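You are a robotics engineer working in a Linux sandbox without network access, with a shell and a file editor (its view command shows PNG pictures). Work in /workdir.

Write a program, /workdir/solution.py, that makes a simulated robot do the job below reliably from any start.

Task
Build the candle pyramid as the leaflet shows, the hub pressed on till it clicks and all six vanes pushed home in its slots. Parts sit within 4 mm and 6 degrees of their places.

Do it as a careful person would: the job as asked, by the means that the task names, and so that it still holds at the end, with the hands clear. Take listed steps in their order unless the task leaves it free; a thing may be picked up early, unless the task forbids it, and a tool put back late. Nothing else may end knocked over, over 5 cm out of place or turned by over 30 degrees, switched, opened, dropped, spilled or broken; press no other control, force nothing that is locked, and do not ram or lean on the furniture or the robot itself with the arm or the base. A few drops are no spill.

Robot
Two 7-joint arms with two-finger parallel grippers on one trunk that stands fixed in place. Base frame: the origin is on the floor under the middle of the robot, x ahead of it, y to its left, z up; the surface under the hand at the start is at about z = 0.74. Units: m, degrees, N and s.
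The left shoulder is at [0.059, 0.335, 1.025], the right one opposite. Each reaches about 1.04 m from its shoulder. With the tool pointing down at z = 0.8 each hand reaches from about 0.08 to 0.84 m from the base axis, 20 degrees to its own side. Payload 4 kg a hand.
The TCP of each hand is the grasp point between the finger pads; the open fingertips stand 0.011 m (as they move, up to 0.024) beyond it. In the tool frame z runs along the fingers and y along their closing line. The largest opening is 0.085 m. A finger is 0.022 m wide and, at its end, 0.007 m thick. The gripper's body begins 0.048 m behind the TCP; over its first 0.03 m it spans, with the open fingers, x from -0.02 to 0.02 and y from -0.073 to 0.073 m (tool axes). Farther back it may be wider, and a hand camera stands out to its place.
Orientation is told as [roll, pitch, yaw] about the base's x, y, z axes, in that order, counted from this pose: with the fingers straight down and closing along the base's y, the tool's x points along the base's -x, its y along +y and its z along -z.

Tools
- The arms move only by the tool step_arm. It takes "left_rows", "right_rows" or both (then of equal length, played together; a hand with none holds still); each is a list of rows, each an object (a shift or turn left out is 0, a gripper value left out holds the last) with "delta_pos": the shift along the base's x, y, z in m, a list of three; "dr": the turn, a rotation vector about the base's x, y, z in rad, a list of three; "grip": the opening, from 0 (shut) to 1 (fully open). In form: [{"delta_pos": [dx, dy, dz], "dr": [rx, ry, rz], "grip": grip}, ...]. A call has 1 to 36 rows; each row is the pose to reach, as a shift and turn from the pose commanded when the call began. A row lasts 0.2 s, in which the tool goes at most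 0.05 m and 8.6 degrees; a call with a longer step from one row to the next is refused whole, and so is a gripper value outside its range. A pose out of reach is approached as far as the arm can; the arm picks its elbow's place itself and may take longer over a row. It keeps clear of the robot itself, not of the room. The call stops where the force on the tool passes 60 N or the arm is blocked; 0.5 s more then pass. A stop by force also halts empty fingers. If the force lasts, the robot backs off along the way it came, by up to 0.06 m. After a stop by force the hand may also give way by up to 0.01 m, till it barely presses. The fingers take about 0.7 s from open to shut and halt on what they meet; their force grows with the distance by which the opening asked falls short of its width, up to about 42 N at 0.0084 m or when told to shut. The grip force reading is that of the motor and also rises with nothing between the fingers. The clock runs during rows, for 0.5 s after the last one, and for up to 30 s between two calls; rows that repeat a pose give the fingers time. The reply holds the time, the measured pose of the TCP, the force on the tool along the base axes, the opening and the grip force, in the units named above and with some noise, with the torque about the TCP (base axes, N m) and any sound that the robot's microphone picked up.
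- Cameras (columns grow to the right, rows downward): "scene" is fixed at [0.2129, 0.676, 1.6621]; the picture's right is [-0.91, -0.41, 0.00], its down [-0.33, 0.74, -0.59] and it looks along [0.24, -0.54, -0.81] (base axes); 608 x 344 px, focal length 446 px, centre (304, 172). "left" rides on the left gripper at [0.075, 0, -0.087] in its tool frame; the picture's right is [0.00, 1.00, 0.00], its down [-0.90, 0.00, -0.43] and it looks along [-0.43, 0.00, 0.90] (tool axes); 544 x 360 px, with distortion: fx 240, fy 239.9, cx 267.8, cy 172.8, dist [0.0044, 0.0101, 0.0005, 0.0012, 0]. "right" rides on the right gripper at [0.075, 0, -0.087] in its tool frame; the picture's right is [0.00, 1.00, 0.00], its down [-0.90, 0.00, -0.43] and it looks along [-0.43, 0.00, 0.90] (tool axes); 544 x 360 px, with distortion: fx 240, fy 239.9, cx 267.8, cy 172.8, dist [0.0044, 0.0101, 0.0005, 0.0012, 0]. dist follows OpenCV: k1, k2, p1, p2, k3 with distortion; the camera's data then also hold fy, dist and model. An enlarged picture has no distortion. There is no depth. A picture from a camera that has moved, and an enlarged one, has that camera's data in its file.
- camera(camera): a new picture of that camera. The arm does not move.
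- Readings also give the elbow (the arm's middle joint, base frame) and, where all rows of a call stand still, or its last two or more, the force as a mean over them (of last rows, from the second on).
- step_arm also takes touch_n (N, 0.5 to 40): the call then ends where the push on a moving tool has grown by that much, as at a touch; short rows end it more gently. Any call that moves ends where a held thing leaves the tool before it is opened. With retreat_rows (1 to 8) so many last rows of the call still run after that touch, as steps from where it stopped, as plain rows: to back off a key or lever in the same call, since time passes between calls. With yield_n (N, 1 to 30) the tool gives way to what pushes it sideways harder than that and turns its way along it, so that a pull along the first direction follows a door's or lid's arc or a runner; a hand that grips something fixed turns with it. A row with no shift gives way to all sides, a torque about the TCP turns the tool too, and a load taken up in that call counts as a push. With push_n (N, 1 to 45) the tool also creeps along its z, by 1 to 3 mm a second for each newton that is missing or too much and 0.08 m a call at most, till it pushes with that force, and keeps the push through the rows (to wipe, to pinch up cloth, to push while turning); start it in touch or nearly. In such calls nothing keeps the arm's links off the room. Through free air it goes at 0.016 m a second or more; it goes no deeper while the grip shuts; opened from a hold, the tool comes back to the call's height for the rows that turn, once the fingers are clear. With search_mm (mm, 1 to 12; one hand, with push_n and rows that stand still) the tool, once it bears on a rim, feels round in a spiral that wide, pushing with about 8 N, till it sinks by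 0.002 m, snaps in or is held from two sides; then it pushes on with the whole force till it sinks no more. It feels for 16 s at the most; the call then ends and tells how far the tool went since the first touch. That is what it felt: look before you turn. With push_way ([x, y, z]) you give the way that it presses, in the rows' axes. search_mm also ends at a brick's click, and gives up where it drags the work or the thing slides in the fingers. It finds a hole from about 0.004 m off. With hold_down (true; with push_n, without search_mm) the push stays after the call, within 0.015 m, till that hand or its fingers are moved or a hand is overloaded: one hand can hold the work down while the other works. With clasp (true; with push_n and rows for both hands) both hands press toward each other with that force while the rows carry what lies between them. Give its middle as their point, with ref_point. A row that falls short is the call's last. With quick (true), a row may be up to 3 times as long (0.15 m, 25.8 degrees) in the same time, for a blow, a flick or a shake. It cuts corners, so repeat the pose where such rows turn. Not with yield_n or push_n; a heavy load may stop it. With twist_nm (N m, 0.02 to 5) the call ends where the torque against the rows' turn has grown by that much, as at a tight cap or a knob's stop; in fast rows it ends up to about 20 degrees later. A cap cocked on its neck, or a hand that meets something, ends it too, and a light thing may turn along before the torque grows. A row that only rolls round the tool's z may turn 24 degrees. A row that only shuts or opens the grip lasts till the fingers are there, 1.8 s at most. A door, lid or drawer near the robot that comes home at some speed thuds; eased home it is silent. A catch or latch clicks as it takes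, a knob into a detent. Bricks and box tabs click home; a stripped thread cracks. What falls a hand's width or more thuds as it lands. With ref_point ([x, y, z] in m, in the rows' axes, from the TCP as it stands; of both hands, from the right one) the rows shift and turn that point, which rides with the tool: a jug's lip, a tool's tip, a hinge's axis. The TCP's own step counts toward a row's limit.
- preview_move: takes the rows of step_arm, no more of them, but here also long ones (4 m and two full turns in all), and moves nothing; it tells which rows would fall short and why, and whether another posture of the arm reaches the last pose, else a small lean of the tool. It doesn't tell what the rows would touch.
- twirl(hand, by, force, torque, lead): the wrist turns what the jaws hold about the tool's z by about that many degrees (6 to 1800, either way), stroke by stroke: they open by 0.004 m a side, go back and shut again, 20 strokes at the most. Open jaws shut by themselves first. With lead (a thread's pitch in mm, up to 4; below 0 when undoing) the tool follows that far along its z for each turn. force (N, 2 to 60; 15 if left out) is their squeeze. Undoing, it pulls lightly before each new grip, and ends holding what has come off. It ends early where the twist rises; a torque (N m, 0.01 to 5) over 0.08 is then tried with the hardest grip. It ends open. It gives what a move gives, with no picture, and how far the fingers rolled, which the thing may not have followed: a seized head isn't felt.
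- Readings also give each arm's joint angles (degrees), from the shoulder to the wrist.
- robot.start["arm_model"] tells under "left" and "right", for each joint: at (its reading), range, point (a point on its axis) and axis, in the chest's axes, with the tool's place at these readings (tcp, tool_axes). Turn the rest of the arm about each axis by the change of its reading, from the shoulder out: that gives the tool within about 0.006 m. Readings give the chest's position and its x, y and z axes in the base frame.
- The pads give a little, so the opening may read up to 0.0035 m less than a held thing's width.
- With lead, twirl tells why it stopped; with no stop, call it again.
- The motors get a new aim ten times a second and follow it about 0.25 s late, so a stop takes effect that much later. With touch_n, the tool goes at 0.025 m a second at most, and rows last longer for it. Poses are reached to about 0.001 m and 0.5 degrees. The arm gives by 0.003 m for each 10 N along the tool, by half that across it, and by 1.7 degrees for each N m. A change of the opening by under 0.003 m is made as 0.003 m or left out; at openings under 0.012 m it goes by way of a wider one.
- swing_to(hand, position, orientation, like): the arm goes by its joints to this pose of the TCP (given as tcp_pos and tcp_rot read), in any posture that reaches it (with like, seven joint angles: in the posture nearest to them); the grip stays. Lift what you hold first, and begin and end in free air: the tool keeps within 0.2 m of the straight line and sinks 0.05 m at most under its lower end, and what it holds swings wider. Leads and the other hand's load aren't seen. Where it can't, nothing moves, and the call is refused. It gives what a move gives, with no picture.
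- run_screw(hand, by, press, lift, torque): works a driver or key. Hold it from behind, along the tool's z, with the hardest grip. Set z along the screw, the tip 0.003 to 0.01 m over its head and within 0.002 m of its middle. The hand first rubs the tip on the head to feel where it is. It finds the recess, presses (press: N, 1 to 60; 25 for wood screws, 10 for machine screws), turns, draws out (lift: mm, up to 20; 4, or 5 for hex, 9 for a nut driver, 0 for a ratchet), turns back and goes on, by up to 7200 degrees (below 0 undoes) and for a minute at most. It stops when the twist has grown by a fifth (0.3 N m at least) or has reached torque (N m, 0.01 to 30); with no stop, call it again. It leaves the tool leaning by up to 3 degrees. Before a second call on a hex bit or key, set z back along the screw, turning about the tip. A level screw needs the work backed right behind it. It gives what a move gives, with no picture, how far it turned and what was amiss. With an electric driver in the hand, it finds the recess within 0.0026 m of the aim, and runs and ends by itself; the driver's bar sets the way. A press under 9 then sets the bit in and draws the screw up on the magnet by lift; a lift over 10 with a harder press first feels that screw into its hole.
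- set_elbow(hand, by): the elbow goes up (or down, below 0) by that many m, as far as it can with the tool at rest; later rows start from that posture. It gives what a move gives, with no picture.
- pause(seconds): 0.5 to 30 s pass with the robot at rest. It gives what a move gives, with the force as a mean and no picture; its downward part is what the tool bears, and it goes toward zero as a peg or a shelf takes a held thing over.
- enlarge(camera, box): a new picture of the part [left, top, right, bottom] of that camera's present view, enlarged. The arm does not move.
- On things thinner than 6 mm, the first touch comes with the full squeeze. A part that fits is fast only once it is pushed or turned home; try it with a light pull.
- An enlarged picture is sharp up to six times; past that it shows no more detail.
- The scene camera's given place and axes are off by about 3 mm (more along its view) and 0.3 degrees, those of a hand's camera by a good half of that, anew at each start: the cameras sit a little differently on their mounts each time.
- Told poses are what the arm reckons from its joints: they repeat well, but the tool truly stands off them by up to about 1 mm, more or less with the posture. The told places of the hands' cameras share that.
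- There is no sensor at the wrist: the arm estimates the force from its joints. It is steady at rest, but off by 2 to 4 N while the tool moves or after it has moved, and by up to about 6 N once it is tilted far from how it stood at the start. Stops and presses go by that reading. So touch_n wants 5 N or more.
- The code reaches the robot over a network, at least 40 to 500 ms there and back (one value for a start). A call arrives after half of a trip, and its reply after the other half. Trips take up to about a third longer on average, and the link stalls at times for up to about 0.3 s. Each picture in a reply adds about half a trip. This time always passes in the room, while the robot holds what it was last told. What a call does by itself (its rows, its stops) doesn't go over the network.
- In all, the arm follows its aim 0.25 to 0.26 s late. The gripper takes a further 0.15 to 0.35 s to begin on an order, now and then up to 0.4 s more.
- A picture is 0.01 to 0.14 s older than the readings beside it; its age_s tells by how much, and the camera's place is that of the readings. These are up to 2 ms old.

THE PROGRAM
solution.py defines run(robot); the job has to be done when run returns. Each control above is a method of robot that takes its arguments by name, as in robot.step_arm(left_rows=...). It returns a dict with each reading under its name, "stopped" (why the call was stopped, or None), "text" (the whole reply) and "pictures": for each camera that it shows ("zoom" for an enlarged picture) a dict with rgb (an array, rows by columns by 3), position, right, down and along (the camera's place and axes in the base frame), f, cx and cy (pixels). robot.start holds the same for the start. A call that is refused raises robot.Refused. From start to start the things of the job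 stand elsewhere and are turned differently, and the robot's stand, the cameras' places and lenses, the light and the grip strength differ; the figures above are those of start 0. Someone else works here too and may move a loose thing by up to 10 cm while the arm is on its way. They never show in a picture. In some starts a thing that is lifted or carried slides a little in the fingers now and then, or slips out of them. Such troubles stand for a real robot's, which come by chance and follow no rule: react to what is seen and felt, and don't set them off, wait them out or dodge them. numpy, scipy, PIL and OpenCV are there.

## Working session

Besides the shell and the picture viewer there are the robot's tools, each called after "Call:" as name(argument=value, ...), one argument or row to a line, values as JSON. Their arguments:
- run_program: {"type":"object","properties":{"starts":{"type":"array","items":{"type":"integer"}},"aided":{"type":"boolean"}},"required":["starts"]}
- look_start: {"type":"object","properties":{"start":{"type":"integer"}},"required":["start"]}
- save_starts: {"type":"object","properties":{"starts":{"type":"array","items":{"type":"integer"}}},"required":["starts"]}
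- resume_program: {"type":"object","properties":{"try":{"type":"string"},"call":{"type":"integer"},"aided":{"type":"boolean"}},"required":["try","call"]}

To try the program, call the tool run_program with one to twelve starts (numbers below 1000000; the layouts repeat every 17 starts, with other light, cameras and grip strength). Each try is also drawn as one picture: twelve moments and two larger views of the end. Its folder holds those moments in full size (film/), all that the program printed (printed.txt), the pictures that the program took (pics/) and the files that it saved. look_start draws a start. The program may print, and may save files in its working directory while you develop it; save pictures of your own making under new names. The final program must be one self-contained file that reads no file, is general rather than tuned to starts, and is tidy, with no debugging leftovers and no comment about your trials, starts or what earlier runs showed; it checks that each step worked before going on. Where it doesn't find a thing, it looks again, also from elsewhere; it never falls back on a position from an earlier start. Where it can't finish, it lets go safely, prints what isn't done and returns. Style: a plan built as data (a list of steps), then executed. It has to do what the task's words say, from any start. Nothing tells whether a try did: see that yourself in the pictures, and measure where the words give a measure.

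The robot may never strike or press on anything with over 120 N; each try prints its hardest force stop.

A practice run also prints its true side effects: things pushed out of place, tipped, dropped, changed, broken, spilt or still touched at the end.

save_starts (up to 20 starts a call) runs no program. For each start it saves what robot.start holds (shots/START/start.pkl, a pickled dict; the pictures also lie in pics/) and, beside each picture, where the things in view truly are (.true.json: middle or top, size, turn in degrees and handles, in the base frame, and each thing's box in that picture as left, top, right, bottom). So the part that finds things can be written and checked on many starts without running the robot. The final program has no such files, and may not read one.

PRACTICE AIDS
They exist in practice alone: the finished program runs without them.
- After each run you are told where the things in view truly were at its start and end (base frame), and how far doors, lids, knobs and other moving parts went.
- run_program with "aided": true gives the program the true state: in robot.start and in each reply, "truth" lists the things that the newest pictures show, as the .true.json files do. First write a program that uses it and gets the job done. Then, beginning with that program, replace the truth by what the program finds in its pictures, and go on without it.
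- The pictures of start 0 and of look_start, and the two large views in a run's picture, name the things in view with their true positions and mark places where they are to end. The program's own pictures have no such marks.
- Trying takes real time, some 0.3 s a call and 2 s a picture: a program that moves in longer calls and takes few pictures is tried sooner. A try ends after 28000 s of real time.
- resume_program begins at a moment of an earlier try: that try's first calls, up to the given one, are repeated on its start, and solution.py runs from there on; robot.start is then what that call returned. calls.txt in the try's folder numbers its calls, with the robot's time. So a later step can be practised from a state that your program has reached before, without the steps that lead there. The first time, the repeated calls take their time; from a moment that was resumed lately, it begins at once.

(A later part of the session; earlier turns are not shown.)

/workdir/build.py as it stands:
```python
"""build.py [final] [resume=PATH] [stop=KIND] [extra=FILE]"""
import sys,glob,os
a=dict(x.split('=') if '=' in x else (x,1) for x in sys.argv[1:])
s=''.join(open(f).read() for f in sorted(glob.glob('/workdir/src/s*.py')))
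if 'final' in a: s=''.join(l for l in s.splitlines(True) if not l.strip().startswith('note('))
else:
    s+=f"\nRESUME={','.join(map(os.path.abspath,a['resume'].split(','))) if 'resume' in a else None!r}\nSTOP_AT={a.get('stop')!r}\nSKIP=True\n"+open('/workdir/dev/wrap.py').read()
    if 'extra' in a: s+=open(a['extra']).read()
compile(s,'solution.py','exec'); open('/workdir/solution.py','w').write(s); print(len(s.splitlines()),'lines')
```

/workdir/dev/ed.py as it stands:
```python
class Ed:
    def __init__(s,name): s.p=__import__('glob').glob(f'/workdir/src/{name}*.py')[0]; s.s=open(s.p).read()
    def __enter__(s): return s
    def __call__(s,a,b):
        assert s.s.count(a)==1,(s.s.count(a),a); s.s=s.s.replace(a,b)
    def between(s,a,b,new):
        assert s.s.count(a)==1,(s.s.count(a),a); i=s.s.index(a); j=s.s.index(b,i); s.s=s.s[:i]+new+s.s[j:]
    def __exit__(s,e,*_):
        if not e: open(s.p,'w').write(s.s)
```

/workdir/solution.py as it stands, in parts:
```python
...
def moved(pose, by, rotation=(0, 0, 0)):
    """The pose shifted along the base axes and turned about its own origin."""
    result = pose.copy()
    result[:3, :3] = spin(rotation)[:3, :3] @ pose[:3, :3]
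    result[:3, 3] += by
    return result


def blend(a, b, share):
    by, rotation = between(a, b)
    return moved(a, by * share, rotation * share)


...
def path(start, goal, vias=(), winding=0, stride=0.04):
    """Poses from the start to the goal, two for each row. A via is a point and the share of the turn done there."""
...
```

```bash
cd /workdir && cat > /tmp/e4.py <<'EOF'
import sys; sys.path.insert(0,'/workdir/dev')
from ed import Ed
with Ed('s1') as r:
    r('''def blend(a, b, share):
    by, rotation = between(a, b)
    return moved(a, by * share, rotation * share)


''','')
EOF
python3 /tmp/e4.py && python3 build.py final && python3 -c "
import importlib.util as u; s=u.spec_from_file_location('s','solution.py'); m=u.module_from_spec(s); s.loader.exec_module(m); print(len(m.PLAN),'steps')" && md5sum solution.py && rm -rf /tmp/src_044 && cp -r src /tmp/src_044 && cp solution.py /tmp/solution_044.py
```

```text
2470 lines
19 steps
972396c5e74a1d171b98493676aae03c  solution.py
```

Call:
run_program(
  starts=[84,85,86,87,88,89,90,91,92,93,94,95],
)

```text
start 84: the program ran to its end; ended at 1655 s after 912 calls; force stops 0; side effects: none; picture: runs/044_start84/film.png
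truly, at the start (base frame, m): pyramid base middle [0.561, 0.065, 0.758], turned 4.0 degrees; pyramid turntable middle [0.559, 0.443, 0.861], turned -84.0 degrees; skep figure middle [0.646, 0.406, 0.762], turned 60.0 degrees; apple tree figure middle [0.498, 0.526, 0.773], turned 54.0 degrees; turned post middle [0.451, 0.464, 0.844], turned -84.0 degrees; beeswax candle middle [0.367, 0.456, 0.79], turned -84.0 degrees; turned post middle [0.458, 0.4, 0.844], turned -84.0 degrees; beeswax candle middle [0.373, 0.392, 0.79], turned -84.0 degrees; turned post middle [0.464, 0.337, 0.844], turned -84.0 degrees; beeswax candle middle [0.379, 0.328, 0.79], turned -84.0 degrees; turned post middle [0.47, 0.273, 0.844], turned -84.0 degrees; beeswax candle middle [0.386, 0.265, 0.79], turned -84.0 degrees; pyramid cross middle [0.536, -0.312, 0.77], turned -103.0 degrees; pyramid vane middle [0.463, -0.19, 0.771], turned -103.0 degrees; pyramid vane middle [0.435, -0.312, 0.771], turned -103.0 degrees; pyramid vane middle [0.418, -0.18, 0.771], turned -103.0 degrees
truly, at the end (base frame, m): pyramid base middle [0.563, 0.065, 0.758], turned 4.0 degrees; pyramid turntable middle [0.563, 0.065, 0.862], turned -176.0 degrees; skep figure middle [0.533, 0.063, 0.805], turned 64.0 degrees; apple tree figure middle [0.593, 0.067, 0.815], turned -95.0 degrees; turned post middle [0.568, -0.003, 0.845], turned -57.0 degrees; beeswax candle middle [0.622, 0.132, 0.793], turned -41.0 degrees; turned post middle [0.495, 0.061, 0.845], turned -27.0 degrees; beeswax candle middle [0.497, 0.124, 0.793], turned 19.0 degrees; turned post middle [0.559, 0.133, 0.845], turned -116.0 degrees; beeswax candle middle [0.504, -0.002, 0.793], turned 124.0 degrees; turned post middle [0.631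, 0.069, 0.845], turned -87.0 degrees; beeswax candle middle [0.63, 0.006, 0.793], turned -56.0 degrees; pyramid cross middle [0.564, 0.065, 0.925], turned -87.0 degrees; pyramid vane middle [0.593, 0.124, 0.961], turned 63.0 degrees; pyramid vane middle [0.526, 0.12, 0.961], turned 123.0 degrees; pyramid vane middle [0.629, 0.069, 0.961], turned 3.0 degrees

start 85: the program ran to its end; ended at 1544 s after 801 calls; force stops 0; side effects: none; picture: runs/044_start85/film.png
truly, at the start (base frame, m): pyramid base middle [0.395, 0.041, 0.758], turned -4.0 degrees; pyramid turntable middle [0.536, 0.46, 0.844], turned 172.0 degrees; skep figure middle [0.509, 0.291, 0.777], turned -65.0 degrees; apple tree figure middle [0.647, 0.342, 0.773], turned -171.0 degrees; turned post middle [0.446, 0.411, 0.844], turned -89.0 degrees; beeswax candle middle [0.361, 0.409, 0.79], turned -89.0 degrees; turned post middle [0.448, 0.347, 0.844], turned -89.0 degrees; beeswax candle middle [0.363, 0.345, 0.79], turned -89.0 degrees; turned post middle [0.449, 0.283, 0.844], turned -89.0 degrees; beeswax candle middle [0.364, 0.281, 0.79], turned -89.0 degrees; turned post middle [0.45, 0.219, 0.844], turned -89.0 degrees; beeswax candle middle [0.365, 0.217, 0.79], turned -89.0 degrees; pyramid cross middle [0.545, -0.286, 0.77], turned -91.0 degrees; pyramid vane middle [0.449, -0.182, 0.771], turned -91.0 degrees; pyramid vane middle [0.446, -0.307, 0.771], turned -91.0 degrees; pyramid vane middle [0.402, -0.181, 0.771], turned -91.0 degrees
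truly, at the end (base frame, m): pyramid base middle [0.396, 0.042, 0.758], turned -4.0 degrees; pyramid turntable middle [0.396, 0.042, 0.862], turned 177.0 degrees; skep figure middle [0.366, 0.044, 0.805], turned -161.0 degrees; apple tree figure middle [0.426, 0.041, 0.815], turned 110.0 degrees; turned post middle [0.401, 0.11, 0.845], turned -138.0 degrees; beeswax candle middle [0.455, -0.025, 0.793], turned -108.0 degrees; turned post middle [0.328, 0.046, 0.845], turned -64.0 degrees; beeswax candle middle [0.329, -0.017, 0.793], turned 104.0 degrees; turned post middle [0.392, -0.026, 0.845], turned -139.0 degrees; beeswax candle middle [0.337, 0.109, 0.793], turned 26.0 degrees; turned post middle [0.464, 0.037, 0.845], turned -33.0 degrees; beeswax candle middle [0.463, 0.101, 0.793], turned -49.0 degrees; pyramid cross middle [0.396, 0.042, 0.925], turned -94.0 degrees; pyramid vane middle [0.462, 0.038, 0.961], turned -4.0 degrees; pyramid vane middle [0.425, -0.018, 0.961], turned -64.0 degrees; pyramid vane middle [0.329, 0.047, 0.961], turned 176.0 degrees

start 86: the program ran to its end; ended at 1526 s after 910 calls; force stops 0; side effects: none; picture: runs/044_start86/film.png
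truly, at the start (base frame, m): pyramid base middle [0.468, 0.0, 0.758], turned 96.0 degrees; pyramid turntable middle [0.466, 0.531, 0.844], turned 72.0 degrees; skep figure middle [0.561, 0.483, 0.762], turned -38.0 degrees; apple tree figure middle [0.636, 0.289, 0.773], turned -114.0 degrees; turned post middle [0.463, 0.435, 0.844], turned -96.0 degrees; beeswax candle middle [0.378, 0.444, 0.79], turned -96.0 degrees; turned post middle [0.456, 0.371, 0.844], turned -96.0 degrees; beeswax candle middle [0.371, 0.38, 0.79], turned -96.0 degrees; turned post middle [0.449, 0.308, 0.844], turned -96.0 degrees; beeswax candle middle [0.365, 0.317, 0.79], turned -96.0 degrees; turned post middle [0.442, 0.244, 0.844], turned -96.0 degrees; beeswax candle middle [0.358, 0.253, 0.79], turned -96.0 degrees; pyramid cross middle [0.472, -0.325, 0.77], turned -81.0 degrees; pyramid vane middle [0.359, -0.24, 0.771], turned -81.0 degrees; pyramid vane middle [0.379, -0.363, 0.771], turned -81.0 degrees; pyramid vane middle [0.313, -0.247, 0.771], turned -81.0 degrees
truly, at the end (base frame, m): pyramid base middle [0.469, 0.001, 0.758], turned 96.0 degrees; pyramid turntable middle [0.469, 0.001, 0.862], turned -85.0 degrees; skep figure middle [0.467, 0.031, 0.805], turned -30.0 degrees; apple tree figure middle [0.472, -0.028, 0.815], turned 86.0 degrees; turned post middle [0.537, 0.009, 0.845], turned -111.0 degrees; beeswax candle middle [0.525, 0.071, 0.793], turned -39.0 degrees; turned post middle [0.477, -0.066, 0.845], turned -143.0 degrees; beeswax candle middle [0.414, -0.069, 0.793], turned 112.0 degrees; turned post middle [0.401, -0.007, 0.845], turned -54.0 degrees; beeswax candle middle [0.4, 0.056, 0.793], turned 37.0 degrees; turned post middle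 [0.462, 0.069, 0.845], turned -69.0 degrees; beeswax candle middle [0.539, -0.054, 0.793], turned -81.0 degrees; pyramid cross middle [0.47, 0.001, 0.925], turned -84.0 degrees; pyramid vane middle [0.462, 0.067, 0.961], turned 96.0 degrees; pyramid vane middle [0.408, 0.028, 0.961], turned 156.0 degrees; pyramid vane middle [0.477, -0.065, 0.961], turned -84.0 degrees

start 87: the program ran to its end; ended at 1406 s after 862 calls; force stops 0; side effects: none; picture: runs/044_start87/film.png
truly, at the start (base frame, m): pyramid base middle [0.527, 0.07, 0.758], turned -88.0 degrees; pyramid turntable middle [0.712, 0.463, 0.838], turned 104.0 degrees; skep figure middle [0.362, 0.06, 0.762], turned 31.0 degrees; apple tree figure middle [0.294, 0.235, 0.773], turned 35.0 degrees; turned post middle [0.5, 0.476, 0.844], turned -85.0 degrees; beeswax candle middle [0.415, 0.468, 0.79], turned -85.0 degrees; turned post middle [0.506, 0.412, 0.844], turned -85.0 degrees; beeswax candle middle [0.421, 0.404, 0.79], turned -85.0 degrees; turned post middle [0.512, 0.349, 0.844], turned -85.0 degrees; beeswax candle middle [0.427, 0.341, 0.79], turned -85.0 degrees; turned post middle [0.518, 0.285, 0.844], turned -85.0 degrees; beeswax candle middle [0.433, 0.277, 0.79], turned -85.0 degrees; pyramid cross middle [0.515, -0.266, 0.77], turned -92.0 degrees; pyramid vane middle [0.421, -0.16, 0.771], turned -92.0 degrees; pyramid vane middle [0.416, -0.285, 0.771], turned -92.0 degrees; pyramid vane middle [0.374, -0.159, 0.771], turned -92.0 degrees
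truly, at the end (base frame, m): pyramid base middle [0.528, 0.07, 0.758], turned -88.0 degrees; pyramid turntable middle [0.528, 0.07, 0.862], turned 4.0 degrees; skep figure middle [0.558, 0.071, 0.805], turned 35.0 degrees; apple tree figure middle [0.499, 0.067, 0.815], turned -104.0 degrees; turned post middle [0.596, 0.072, 0.845], turned -103.0 degrees; beeswax candle middle [0.589, 0.135, 0.793], turned -43.0 degrees; turned post middle [0.526, 0.138, 0.845], turned -103.0 degrees; beeswax candle middle [0.468, 0.004, 0.793], turned 122.0 degrees; turned post middle [0.461, 0.067, 0.845], turned -27.0 degrees; beeswax candle middle [0.464, 0.129, 0.793], turned 32.0 degrees; turned post middle [0.531, 0.002, 0.845], turned -147.0 degrees; beeswax candle middle [0.593, 0.01, 0.793], turned -72.0 degrees; pyramid cross middle [0.529, 0.07, 0.926], turned -88.0 degrees; pyramid vane middle [0.493, 0.126, 0.961], turned 122.0 degrees; pyramid vane middle [0.462, 0.067, 0.961], turned -178.0 degrees; pyramid vane middle [0.595, 0.072, 0.961], turned 2.0 degrees

start 88: the program ran to its end; ended at 1892 s after 966 calls; force stops 0; side effects: none; picture: runs/044_start88/film.png
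truly, at the start (base frame, m): pyramid base middle [0.495, 0.006, 0.758], turned -77.0 degrees; pyramid turntable middle [0.473, 0.504, 0.844], turned -161.0 degrees; skep figure middle [0.261, 0.115, 0.762], turned -126.0 degrees; apple tree figure middle [0.555, 0.347, 0.767], turned -42.0 degrees; turned post middle [0.419, 0.419, 0.844], turned -94.0 degrees; beeswax candle middle [0.334, 0.425, 0.79], turned -94.0 degrees; turned post middle [0.414, 0.355, 0.844], turned -94.0 degrees; beeswax candle middle [0.329, 0.361, 0.79], turned -94.0 degrees; turned post middle [0.409, 0.291, 0.844], turned -94.0 degrees; beeswax candle middle [0.325, 0.297, 0.79], turned -94.0 degrees; turned post middle [0.405, 0.227, 0.844], turned -94.0 degrees; beeswax candle middle [0.32, 0.233, 0.79], turned -94.0 degrees; pyramid cross middle [0.465, -0.389, 0.77], turned -113.0 degrees; pyramid vane middle [0.415, -0.257, 0.771], turned -113.0 degrees; pyramid vane middle [0.366, -0.373, 0.771], turned -113.0 degrees; pyramid vane middle [0.371, -0.239, 0.771], turned -113.0 degrees
truly, at the end (base frame, m): pyramid base middle [0.497, 0.006, 0.758], turned -77.0 degrees; pyramid turntable middle [0.498, 0.006, 0.862], turned 104.0 degrees; skep figure middle [0.491, 0.035, 0.805], turned 36.0 degrees; apple tree figure middle [0.505, -0.023, 0.815], turned 116.0 degrees; turned post middle [0.564, 0.021, 0.845], turned -61.0 degrees; beeswax candle middle [0.544, 0.081, 0.793], turned -31.0 degrees; turned post middle [0.482, 0.072, 0.845], turned -76.0 degrees; beeswax candle middle [0.451, -0.07, 0.793], turned 133.0 degrees; turned post middle [0.432, -0.01, 0.845], turned -62.0 degrees; beeswax candle middle [0.421, 0.052, 0.793], turned 91.0 degrees; turned post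 middle [0.513, -0.06, 0.845], turned -136.0 degrees; beeswax candle middle [0.573, -0.04, 0.793], turned -59.0 degrees; pyramid cross middle [0.498, 0.006, 0.925], turned -77.0 degrees; pyramid vane middle [0.562, -0.012, 0.961], turned -16.0 degrees; pyramid vane middle [0.546, 0.052, 0.961], turned 44.0 degrees; pyramid vane middle [0.514, -0.059, 0.961], turned -76.0 degrees

start 89: the program ran to its end; ended at 1344 s after 876 calls; force stops 0; side effects: none; picture: runs/044_start89/film.png
truly, at the start (base frame, m): pyramid base middle [0.364, -0.021, 0.758], turned 4.0 degrees; pyramid turntable middle [0.528, 0.498, 0.838], turned 177.0 degrees; skep figure middle [0.461, 0.327, 0.777], turned 151.0 degrees; apple tree figure middle [0.578, 0.134, 0.773], turned 6.0 degrees; turned post middle [0.379, 0.407, 0.844], turned -89.0 degrees; beeswax candle middle [0.294, 0.405, 0.79], turned -89.0 degrees; turned post middle [0.381, 0.343, 0.844], turned -89.0 degrees; beeswax candle middle [0.296, 0.341, 0.79], turned -89.0 degrees; turned post middle [0.382, 0.279, 0.844], turned -89.0 degrees; beeswax candle middle [0.297, 0.277, 0.79], turned -89.0 degrees; turned post middle [0.384, 0.215, 0.844], turned -89.0 degrees; beeswax candle middle [0.299, 0.213, 0.79], turned -89.0 degrees; pyramid cross middle [0.546, -0.364, 0.77], turned -93.0 degrees; pyramid vane middle [0.454, -0.258, 0.771], turned -93.0 degrees; pyramid vane middle [0.447, -0.383, 0.771], turned -93.0 degrees; pyramid vane middle [0.407, -0.256, 0.771], turned -93.0 degrees
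truly, at the end (base frame, m): pyramid base middle [0.365, -0.02, 0.758], turned 4.0 degrees; pyramid turntable middle [0.365, -0.02, 0.862], turned -175.0 degrees; skep figure middle [0.395, -0.018, 0.805], turned -103.0 degrees; apple tree figure middle [0.335, -0.023, 0.815], turned 83.0 degrees; turned post middle [0.369, -0.088, 0.845], turned -146.0 degrees; beeswax candle middle [0.306, -0.087, 0.793], turned 109.0 degrees; turned post middle [0.297, -0.025, 0.845], turned -56.0 degrees; beeswax candle middle [0.297, 0.039, 0.793], turned 64.0 degrees; turned post middle [0.361, 0.048, 0.845], turned -71.0 degrees; beeswax candle middle [0.424, 0.047, 0.793], turned -26.0 degrees; turned post middle [0.432, -0.015, 0.845], turned -56.0 degrees; beeswax candle middle [0.432, -0.078, 0.793], turned -57.0 degrees; pyramid cross middle [0.365, -0.021, 0.925], turned -86.0 degrees; pyramid vane middle [0.393, 0.04, 0.961], turned 65.0 degrees; pyramid vane middle [0.432, -0.015, 0.961], turned 5.0 degrees; pyramid vane middle [0.337, -0.081, 0.961], turned -115.0 degrees

start 90: the program ran to its end; ended at 1459 s after 874 calls; force stops 0; side effects: none; picture: runs/044_start90/film.png
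truly, at the start (base frame, m): pyramid base middle [0.403, -0.027, 0.758], turned 180.0 degrees; pyramid turntable middle [0.456, 0.428, 0.844], turned 12.0 degrees; skep figure middle [0.55, 0.136, 0.777], turned -61.0 degrees; apple tree figure middle [0.346, 0.418, 0.773], turned -105.0 degrees; turned post middle [0.419, 0.338, 0.844], turned -91.0 degrees; beeswax candle middle [0.334, 0.34, 0.79], turned -91.0 degrees; turned post middle [0.418, 0.274, 0.844], turned -91.0 degrees; beeswax candle middle [0.333, 0.276, 0.79], turned -91.0 degrees; turned post middle [0.417, 0.21, 0.844], turned -91.0 degrees; beeswax candle middle [0.332, 0.212, 0.79], turned -91.0 degrees; turned post middle [0.416, 0.147, 0.844], turned -91.0 degrees; beeswax candle middle [0.331, 0.148, 0.79], turned -91.0 degrees; pyramid cross middle [0.498, -0.35, 0.77], turned -81.0 degrees; pyramid vane middle [0.385, -0.264, 0.771], turned -81.0 degrees; pyramid vane middle [0.404, -0.388, 0.771], turned -81.0 degrees; pyramid vane middle [0.339, -0.271, 0.771], turned -81.0 degrees
truly, at the end (base frame, m): pyramid base middle [0.404, -0.025, 0.758], turned 180.0 degrees; pyramid turntable middle [0.404, -0.025, 0.862], turned -2.0 degrees; skep figure middle [0.374, -0.025, 0.805], turned 85.0 degrees; apple tree figure middle [0.434, -0.026, 0.815], turned -107.0 degrees; turned post middle [0.336, -0.025, 0.845], turned -61.0 degrees; beeswax candle middle [0.34, -0.088, 0.793], turned 119.0 degrees; turned post middle [0.404, -0.093, 0.845], turned -135.0 degrees; beeswax candle middle [0.341, 0.038, 0.793], turned 75.0 degrees; turned post middle [0.404, 0.043, 0.845], turned -60.0 degrees; beeswax candle middle [0.467, -0.088, 0.793], turned -45.0 degrees; turned post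 middle [0.472, -0.025, 0.845], turned -45.0 degrees; beeswax candle middle [0.468, 0.038, 0.793], turned -31.0 degrees; pyramid cross middle [0.405, -0.025, 0.925], turned -90.0 degrees; pyramid vane middle [0.338, -0.026, 0.961], turned -180.0 degrees; pyramid vane middle [0.371, -0.083, 0.961], turned -120.0 degrees; pyramid vane middle [0.471, -0.025, 0.961], turned 0.0 degrees

start 91: the program ran to its end; ended at 1701 s after 959 calls; force stops 0; side effects: none; picture: runs/044_start91/film.png
truly, at the start (base frame, m): pyramid base middle [0.529, -0.121, 0.758], turned -99.0 degrees; pyramid turntable middle [0.619, 0.348, 0.844], turned 111.0 degrees; skep figure middle [0.282, 0.125, 0.753], turned 63.0 degrees; apple tree figure middle [0.299, 0.035, 0.773], turned -37.0 degrees; turned post middle [0.428, 0.317, 0.844], turned -85.0 degrees; beeswax candle middle [0.343, 0.31, 0.79], turned -85.0 degrees; turned post middle [0.433, 0.253, 0.844], turned -85.0 degrees; beeswax candle middle [0.348, 0.246, 0.79], turned -85.0 degrees; turned post middle [0.438, 0.189, 0.844], turned -85.0 degrees; beeswax candle middle [0.354, 0.182, 0.79], turned -85.0 degrees; turned post middle [0.444, 0.126, 0.844], turned -85.0 degrees; beeswax candle middle [0.359, 0.119, 0.79], turned -85.0 degrees; pyramid cross middle [0.601, -0.451, 0.77], turned -92.0 degrees; pyramid vane middle [0.506, -0.346, 0.771], turned -92.0 degrees; pyramid vane middle [0.502, -0.471, 0.771], turned -92.0 degrees; pyramid vane middle [0.459, -0.345, 0.771], turned -92.0 degrees
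truly, at the end (base frame, m): pyramid base middle [0.531, -0.121, 0.758], turned -99.0 degrees; pyramid turntable middle [0.53, -0.121, 0.862], turned -9.0 degrees; skep figure middle [0.56, -0.126, 0.805], turned -153.0 degrees; apple tree figure middle [0.501, -0.116, 0.815], turned -160.0 degrees; turned post middle [0.463, -0.11, 0.845], turned -37.0 degrees; beeswax candle middle [0.459, -0.173, 0.793], turned -114.0 degrees; turned post middle [0.519, -0.188, 0.845], turned -84.0 degrees; beeswax candle middle [0.479, -0.048, 0.793], turned 35.0 degrees; turned post middle [0.542, -0.054, 0.845], turned -128.0 degrees; beeswax candle middle [0.582, -0.193, 0.793], turned -84.0 degrees; turned post middle [0.598, -0.132, 0.845], turned 157.0 degrees; beeswax candle middle [0.603, -0.069, 0.793], turned -25.0 degrees; pyramid cross middle [0.53, -0.121, 0.926], turned -100.0 degrees; pyramid vane middle [0.488, -0.172, 0.961], turned -130.0 degrees; pyramid vane middle [0.508, -0.058, 0.961], turned 110.0 degrees; pyramid vane middle [0.465, -0.109, 0.961], turned 170.0 degrees
Not done: a vane's last millimetres

start 92: the program ran to its end; ended at 1378 s after 915 calls; force stops 0; side effects: none; picture: runs/044_start92/film.png
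truly, at the start (base frame, m): pyramid base middle [0.494, -0.046, 0.758], turned -90.0 degrees; pyramid turntable middle [0.581, 0.416, 0.838], turned -159.0 degrees; skep figure middle [0.387, 0.419, 0.762], turned -13.0 degrees; apple tree figure middle [0.292, 0.091, 0.773], turned 45.0 degrees; turned post middle [0.465, 0.339, 0.844], turned -88.0 degrees; beeswax candle middle [0.38, 0.336, 0.79], turned -88.0 degrees; turned post middle [0.467, 0.275, 0.844], turned -88.0 degrees; beeswax candle middle [0.382, 0.272, 0.79], turned -88.0 degrees; turned post middle [0.469, 0.211, 0.844], turned -88.0 degrees; beeswax candle middle [0.384, 0.208, 0.79], turned -88.0 degrees; turned post middle [0.471, 0.147, 0.844], turned -88.0 degrees; beeswax candle middle [0.386, 0.144, 0.79], turned -88.0 degrees; pyramid cross middle [0.553, -0.37, 0.77], turned -95.0 degrees; pyramid vane middle [0.465, -0.259, 0.771], turned -95.0 degrees; pyramid vane middle [0.453, -0.384, 0.771], turned -95.0 degrees; pyramid vane middle [0.418, -0.255, 0.771], turned -95.0 degrees
truly, at the end (base frame, m): pyramid base middle [0.495, -0.046, 0.758], turned -90.0 degrees; pyramid turntable middle [0.496, -0.046, 0.862], turned -89.0 degrees; skep figure middle [0.496, -0.076, 0.805], turned -81.0 degrees; apple tree figure middle [0.495, -0.016, 0.815], turned 151.0 degrees; turned post middle [0.428, -0.046, 0.845], turned -44.0 degrees; beeswax candle middle [0.433, -0.109, 0.793], turned 120.0 degrees; turned post middle [0.496, 0.022, 0.845], turned -90.0 degrees; beeswax candle middle [0.433, 0.017, 0.793], turned 30.0 degrees; turned post middle [0.496, -0.114, 0.845], turned -104.0 degrees; beeswax candle middle [0.558, 0.016, 0.793], turned -14.0 degrees; turned post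 middle [0.564, -0.046, 0.845], turned 26.0 degrees; beeswax candle middle [0.559, -0.109, 0.793], turned -75.0 degrees; pyramid cross middle [0.496, -0.046, 0.925], turned -90.0 degrees; pyramid vane middle [0.496, 0.02, 0.961], turned 90.0 degrees; pyramid vane middle [0.438, -0.013, 0.961], turned 150.0 degrees; pyramid vane middle [0.495, -0.113, 0.961], turned -90.0 degrees

start 93: the program ran to its end; ended at 919 s after 421 calls; force stops 0; side effects: none; picture: runs/044_start93/film.png
truly, at the start (base frame, m): pyramid base middle [0.497, 0.001, 0.758], turned -88.0 degrees; pyramid turntable middle [0.659, 0.404, 0.844], turned 149.0 degrees; skep figure middle [0.696, 0.275, 0.753], turned 91.0 degrees; apple tree figure middle [0.6, 0.142, 0.752], turned 144.0 degrees; turned post middle [0.472, 0.387, 0.844], turned -80.0 degrees; beeswax candle middle [0.388, 0.373, 0.79], turned -80.0 degrees; turned post middle [0.483, 0.324, 0.844], turned -80.0 degrees; beeswax candle middle [0.399, 0.31, 0.79], turned -80.0 degrees; turned post middle [0.494, 0.261, 0.844], turned -80.0 degrees; beeswax candle middle [0.41, 0.247, 0.79], turned -80.0 degrees; turned post middle [0.504, 0.198, 0.844], turned -80.0 degrees; beeswax candle middle [0.42, 0.183, 0.79], turned -80.0 degrees; pyramid cross middle [0.581, -0.33, 0.77], turned -73.0 degrees; pyramid vane middle [0.458, -0.261, 0.771], turned -73.0 degrees; pyramid vane middle [0.494, -0.38, 0.771], turned -73.0 degrees; pyramid vane middle [0.413, -0.274, 0.771], turned -73.0 degrees
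truly, at the end (base frame, m): pyramid base middle [0.497, 0.001, 0.758], turned -88.0 degrees; pyramid turntable middle [0.497, 0.001, 0.862], turned -178.0 degrees; skep figure middle [0.819, 0.396, 0.753], turned -119.0 degrees; apple tree figure middle [0.467, 0.0, 0.815], turned -164.0 degrees; turned post middle [0.472, 0.387, 0.844], turned -80.0 degrees; beeswax candle middle [0.388, 0.373, 0.79], turned -80.0 degrees; turned post middle [0.483, 0.324, 0.844], turned -80.0 degrees; beeswax candle middle [0.399, 0.31, 0.79], turned -80.0 degrees; turned post middle [0.494, 0.261, 0.844], turned -80.0 degrees; beeswax candle middle [0.41, 0.247, 0.79], turned -80.0 degrees; turned post middle [0.504, 0.198, 0.844], turned -80.0 degrees; beeswax candle middle [0.42, 0.183, 0.79], turned -80.0 degrees; pyramid cross middle [0.581, -0.33, 0.77], turned -73.0 degrees; pyramid vane middle [0.458, -0.261, 0.771], turned -73.0 degrees; pyramid vane middle [0.494, -0.38, 0.771], turned -73.0 degrees; pyramid vane middle [0.413, -0.274, 0.771], turned -73.0 degrees
Given up: no skep is to be seen.
Not done: 1 x skep, 4 x post, 1 x cross, 4 x candle, 1 x hub, 6 x vane

start 94: the program ran to its end; ended at 1320 s after 874 calls; force stops 0; side effects: none; picture: runs/044_start94/film.png
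truly, at the start (base frame, m): pyramid base middle [0.493, 0.055, 0.758], turned -89.0 degrees; pyramid turntable middle [0.667, 0.446, 0.844], turned -128.0 degrees; skep figure middle [0.4, 0.529, 0.753], turned 174.0 degrees; apple tree figure middle [0.313, 0.034, 0.773], turned 179.0 degrees; turned post middle [0.472, 0.46, 0.844], turned -91.0 degrees; beeswax candle middle [0.387, 0.461, 0.79], turned -91.0 degrees; turned post middle [0.471, 0.396, 0.844], turned -91.0 degrees; beeswax candle middle [0.386, 0.397, 0.79], turned -91.0 degrees; turned post middle [0.471, 0.332, 0.844], turned -91.0 degrees; beeswax candle middle [0.386, 0.333, 0.79], turned -91.0 degrees; turned post middle [0.47, 0.268, 0.844], turned -91.0 degrees; beeswax candle middle [0.385, 0.269, 0.79], turned -91.0 degrees; pyramid cross middle [0.539, -0.278, 0.77], turned -95.0 degrees; pyramid vane middle [0.451, -0.167, 0.771], turned -95.0 degrees; pyramid vane middle [0.439, -0.292, 0.771], turned -95.0 degrees; pyramid vane middle [0.404, -0.163, 0.771], turned -95.0 degrees
truly, at the end (base frame, m): pyramid base middle [0.495, 0.056, 0.758], turned -89.0 degrees; pyramid turntable middle [0.495, 0.055, 0.862], turned -88.0 degrees; skep figure middle [0.496, 0.025, 0.805], turned -159.0 degrees; apple tree figure middle [0.495, 0.086, 0.815], turned -110.0 degrees; turned post middle [0.563, 0.057, 0.845], turned -62.0 degrees; beeswax candle middle [0.557, 0.12, 0.793], turned -41.0 degrees; turned post middle [0.497, -0.012, 0.845], turned -146.0 degrees; beeswax candle middle [0.434, -0.009, 0.793], turned 136.0 degrees; turned post middle [0.427, 0.054, 0.845], turned -15.0 degrees; beeswax candle middle [0.431, 0.117, 0.793], turned 16.0 degrees; turned post middle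 [0.494, 0.124, 0.845], turned -104.0 degrees; beeswax candle middle [0.559, -0.006, 0.793], turned -86.0 degrees; pyramid cross middle [0.496, 0.056, 0.925], turned -89.0 degrees; pyramid vane middle [0.554, 0.024, 0.961], turned -29.0 degrees; pyramid vane middle [0.497, -0.011, 0.961], turned -89.0 degrees; pyramid vane middle [0.437, 0.087, 0.961], turned 151.0 degrees

start 95: the program ran to its end; ended at 2112 s after 1186 calls; force stops 0; side effects: none; picture: runs/044_start95/film.png
truly, at the start (base frame, m): pyramid base middle [0.427, -0.039, 0.758], turned -90.0 degrees; pyramid turntable middle [0.604, 0.412, 0.838], turned 118.0 degrees; skep figure middle [0.591, 0.092, 0.753], turned -163.0 degrees; apple tree figure middle [0.532, 0.229, 0.767], turned 13.0 degrees; turned post middle [0.432, 0.385, 0.844], turned -110.0 degrees; beeswax candle middle [0.352, 0.413, 0.79], turned -110.0 degrees; turned post middle [0.41, 0.324, 0.844], turned -110.0 degrees; beeswax candle middle [0.33, 0.353, 0.79], turned -110.0 degrees; turned post middle [0.388, 0.264, 0.844], turned -110.0 degrees; beeswax candle middle [0.309, 0.293, 0.79], turned -110.0 degrees; turned post middle [0.367, 0.204, 0.844], turned -110.0 degrees; pyramid cross middle [0.544, -0.398, 0.77], turned -94.0 degrees; pyramid vane middle [0.453, -0.29, 0.771], turned -94.0 degrees; pyramid vane middle [0.445, -0.415, 0.771], turned -94.0 degrees; pyramid vane middle [0.406, -0.287, 0.771], turned -94.0 degrees; pyramid vane middle [0.398, -0.412, 0.771], turned -94.0 degrees
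truly, at the end (base frame, m): pyramid base middle [0.428, -0.038, 0.758], turned -90.0 degrees; pyramid turntable middle [0.428, -0.039, 0.862], turned 89.0 degrees; skep figure middle [0.428, -0.069, 0.805], turned -122.0 degrees; apple tree figure middle [0.429, -0.009, 0.815], turned -21.0 degrees; turned post middle [0.428, 0.03, 0.845], turned -150.0 degrees; beeswax candle middle [0.492, 0.024, 0.793], turned -61.0 degrees; turned post middle [0.428, -0.106, 0.845], turned -150.0 degrees; beeswax candle middle [0.365, 0.025, 0.793], turned 45.0 degrees; turned post middle [0.36, -0.038, 0.845], turned -75.0 degrees; beeswax candle middle [0.365, -0.102, 0.793], turned 120.0 degrees; turned post middle [0.496, -0.039, 0.845], turned -1.0 degrees; beeswax candle middle [0.491, -0.101, 0.793], turned -60.0 degrees; pyramid cross middle [0.429, -0.039, 0.925], turned -90.0 degrees; pyramid vane middle [0.486, -0.006, 0.961], turned 29.0 degrees; pyramid vane middle [0.486, -0.072, 0.961], turned -31.0 degrees; pyramid vane middle [0.37, -0.072, 0.961], turned -150.0 degrees
```

```bash
cd /workdir; ls runs/044_start93 runs/044_start93/film | tr '\n' ' '; ls runs/044_start93/pics | wc -l; sed -n 1,3p runs/044_start93/calls.txt | cut -c1-200; sed -n 216,324p src/s6_cell.py | grep -v "^$" | sed -n '1,14p;33,200p'
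```

```text
runs/044_start93: calls.txt film film.png pics printed.txt solution.py  runs/044_start93/film: 00_0s.png 01_22s.png 02_70s.png 03_101s.png 04_152s.png 05_215s.png 06_299s.png 07_373s.png 08_515s.png 09_637s.png 10_836s.png 11_919s.png 298
1 1.0 s step_arm
2 5.1 s swing_to
3 6.1 s step_arm
    def overview(self):
        """Wide views of the whole table by each hand that is free, from other places each time."""
        views, scatter = [], min(self.overviews, 2) / 2 * np.array([0.07, 0.08, 0.02, 25, 8])
        self.overviews += 1
        for arm in self.arms:
            self.park(arm)
        for arm in self.arms:
            if not arm.held:
                self.set_fingers(arm, WIDEST)
                for place in SURVEY:
                    places = [place + scatter * share * self.rng.uniform(-1, 1, 5) for share in (1, 1, 0.5, 0)]
                    views += self.look_from(arm, [overhead(arm, *place) for place in places])
                self.park(arm)
        return views
        load = [(rider.shape, inverse(thing.pose) @ rider.pose) for rider in riders if not rider.built]
        known = self.without(thing, *riders)
        guesses = search(thing.kind, views, self.room, known + self.decoys, load, 0.3 if thing.kind in FURNITURE else 0.15)
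        if not guesses:
            self.decoys = []
            raise Trouble(f"no {thing.kind} is to be seen")
        if thing.kind in FURNITURE:
            fits = [fit(thing.shape, pose, views, freedom([4, 4, 0.5], [0.1, 0.1, 2], pose), known, 0.012)
                    for pose in (thing.pose, *guesses[:6])]
            best = max(fits, key=lambda match: match.quality + 0.03 * (match is fits[0]))
            if best.quality < 0.2 and not self.surveyed and self.failures < 3:
                raise Trouble(f"the {thing.kind} is not where it seemed to be")
            guesses = [best.pose]
        if thing.kind == "base":
            guesses = sorted((guesses[0] @ turn("z", yaw) for yaw in range(0, 360, 90)),
                             key=lambda pose: angle(pose[:3, 0], thing.pose[:3, 0]))
        self.relocate(thing, guesses[0])
        thing.sure = thing.kind in FURNITURE
    def spot(self, kind, views):
        """Adds a thing of a kind that the views show and that is not known yet, with what is kept on it."""
        thing = Thing(kind, np.eye(4))
        self.things += [Thing(name, pose, host=thing) for name, pose in KEPT.get(kind, ())]
        self.locate(thing, views)
        self.things.append(thing)
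    def inspect(self, thing):
        """Finds out from close by how a loose thing lies. One that is not there is struck from the model."""
        views, others = [], self.without(thing)
        for _ in range(2):
            views = self.look_round(thing, 0.025, views)
            guesses = search(thing.kind, views, self.room, others)
            match = identify(thing.kind, guesses[:1] + [thing.pose] + guesses[1:], views, others)
            if not guesses or match.quality >= WELL_SEEN:
                break
            thing.pose = match.pose
        if match.quality < (SEEN if guesses else WELL_SEEN):
            self.things.remove(thing)
            self.decoys = self.decoys[-2:] + [thing]
            raise Trouble(f"the {thing.kind} is not where it seemed to be")
        if length(match.pose[:3, 3] - thing.pose[:3, 3]) > 0.01:
            thing.host = None
        thing.pose, thing.sure = match.pose, True
    def calibrate(self, views):
        """Finds each camera's error on its mount from looks at the base, and corrects the views for it."""
        base, looks = self.first("base"), {}
        for arm in self.arms:
            looks[arm.side] = []
            for yaw, lean in CALIBRATION:
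                poses = [self.aimed(arm, base.middle(), distance, arm.sign * (yaw + off), lean)
                         for distance, off in ((0.38, 0), (0.33, 0), (0.33, 25), (0.33, -25))]
                looks[arm.side] += self.look_from(arm, poses, base.corners())
            self.park(arm)
        base.pose, errors = mounting_errors(base.pose, looks)
        for arm in self.arms:
            arm.camera_error = errors[arm.side]
        for view in views:
            view.camera = view.told @ errors[view.side]
    def survey(self):
        """Finds all that is on the table."""
        for arm in self.arms:
            self.slide(arm, moved(arm.pose, UP * max(1.08 - arm.pose[2, 3], 0)), stride=0.04)
            self.swing_home(arm)
        views, self.things = self.overview(), []
        self.room = Room(views)
        for kind in (*FURNITURE, "hub", "turntable", "tree", "skep"):
            self.spot(kind, views)
        self.calibrate(views)
        for thing in self.things:
            if thing.kind in KEPT:
                self.measure(thing, views, freedom([2, 2, 0.5], [0.1, 0.1, 1], thing.pose))
        self.room.overhang, self.surveyed = 0.06, True
```

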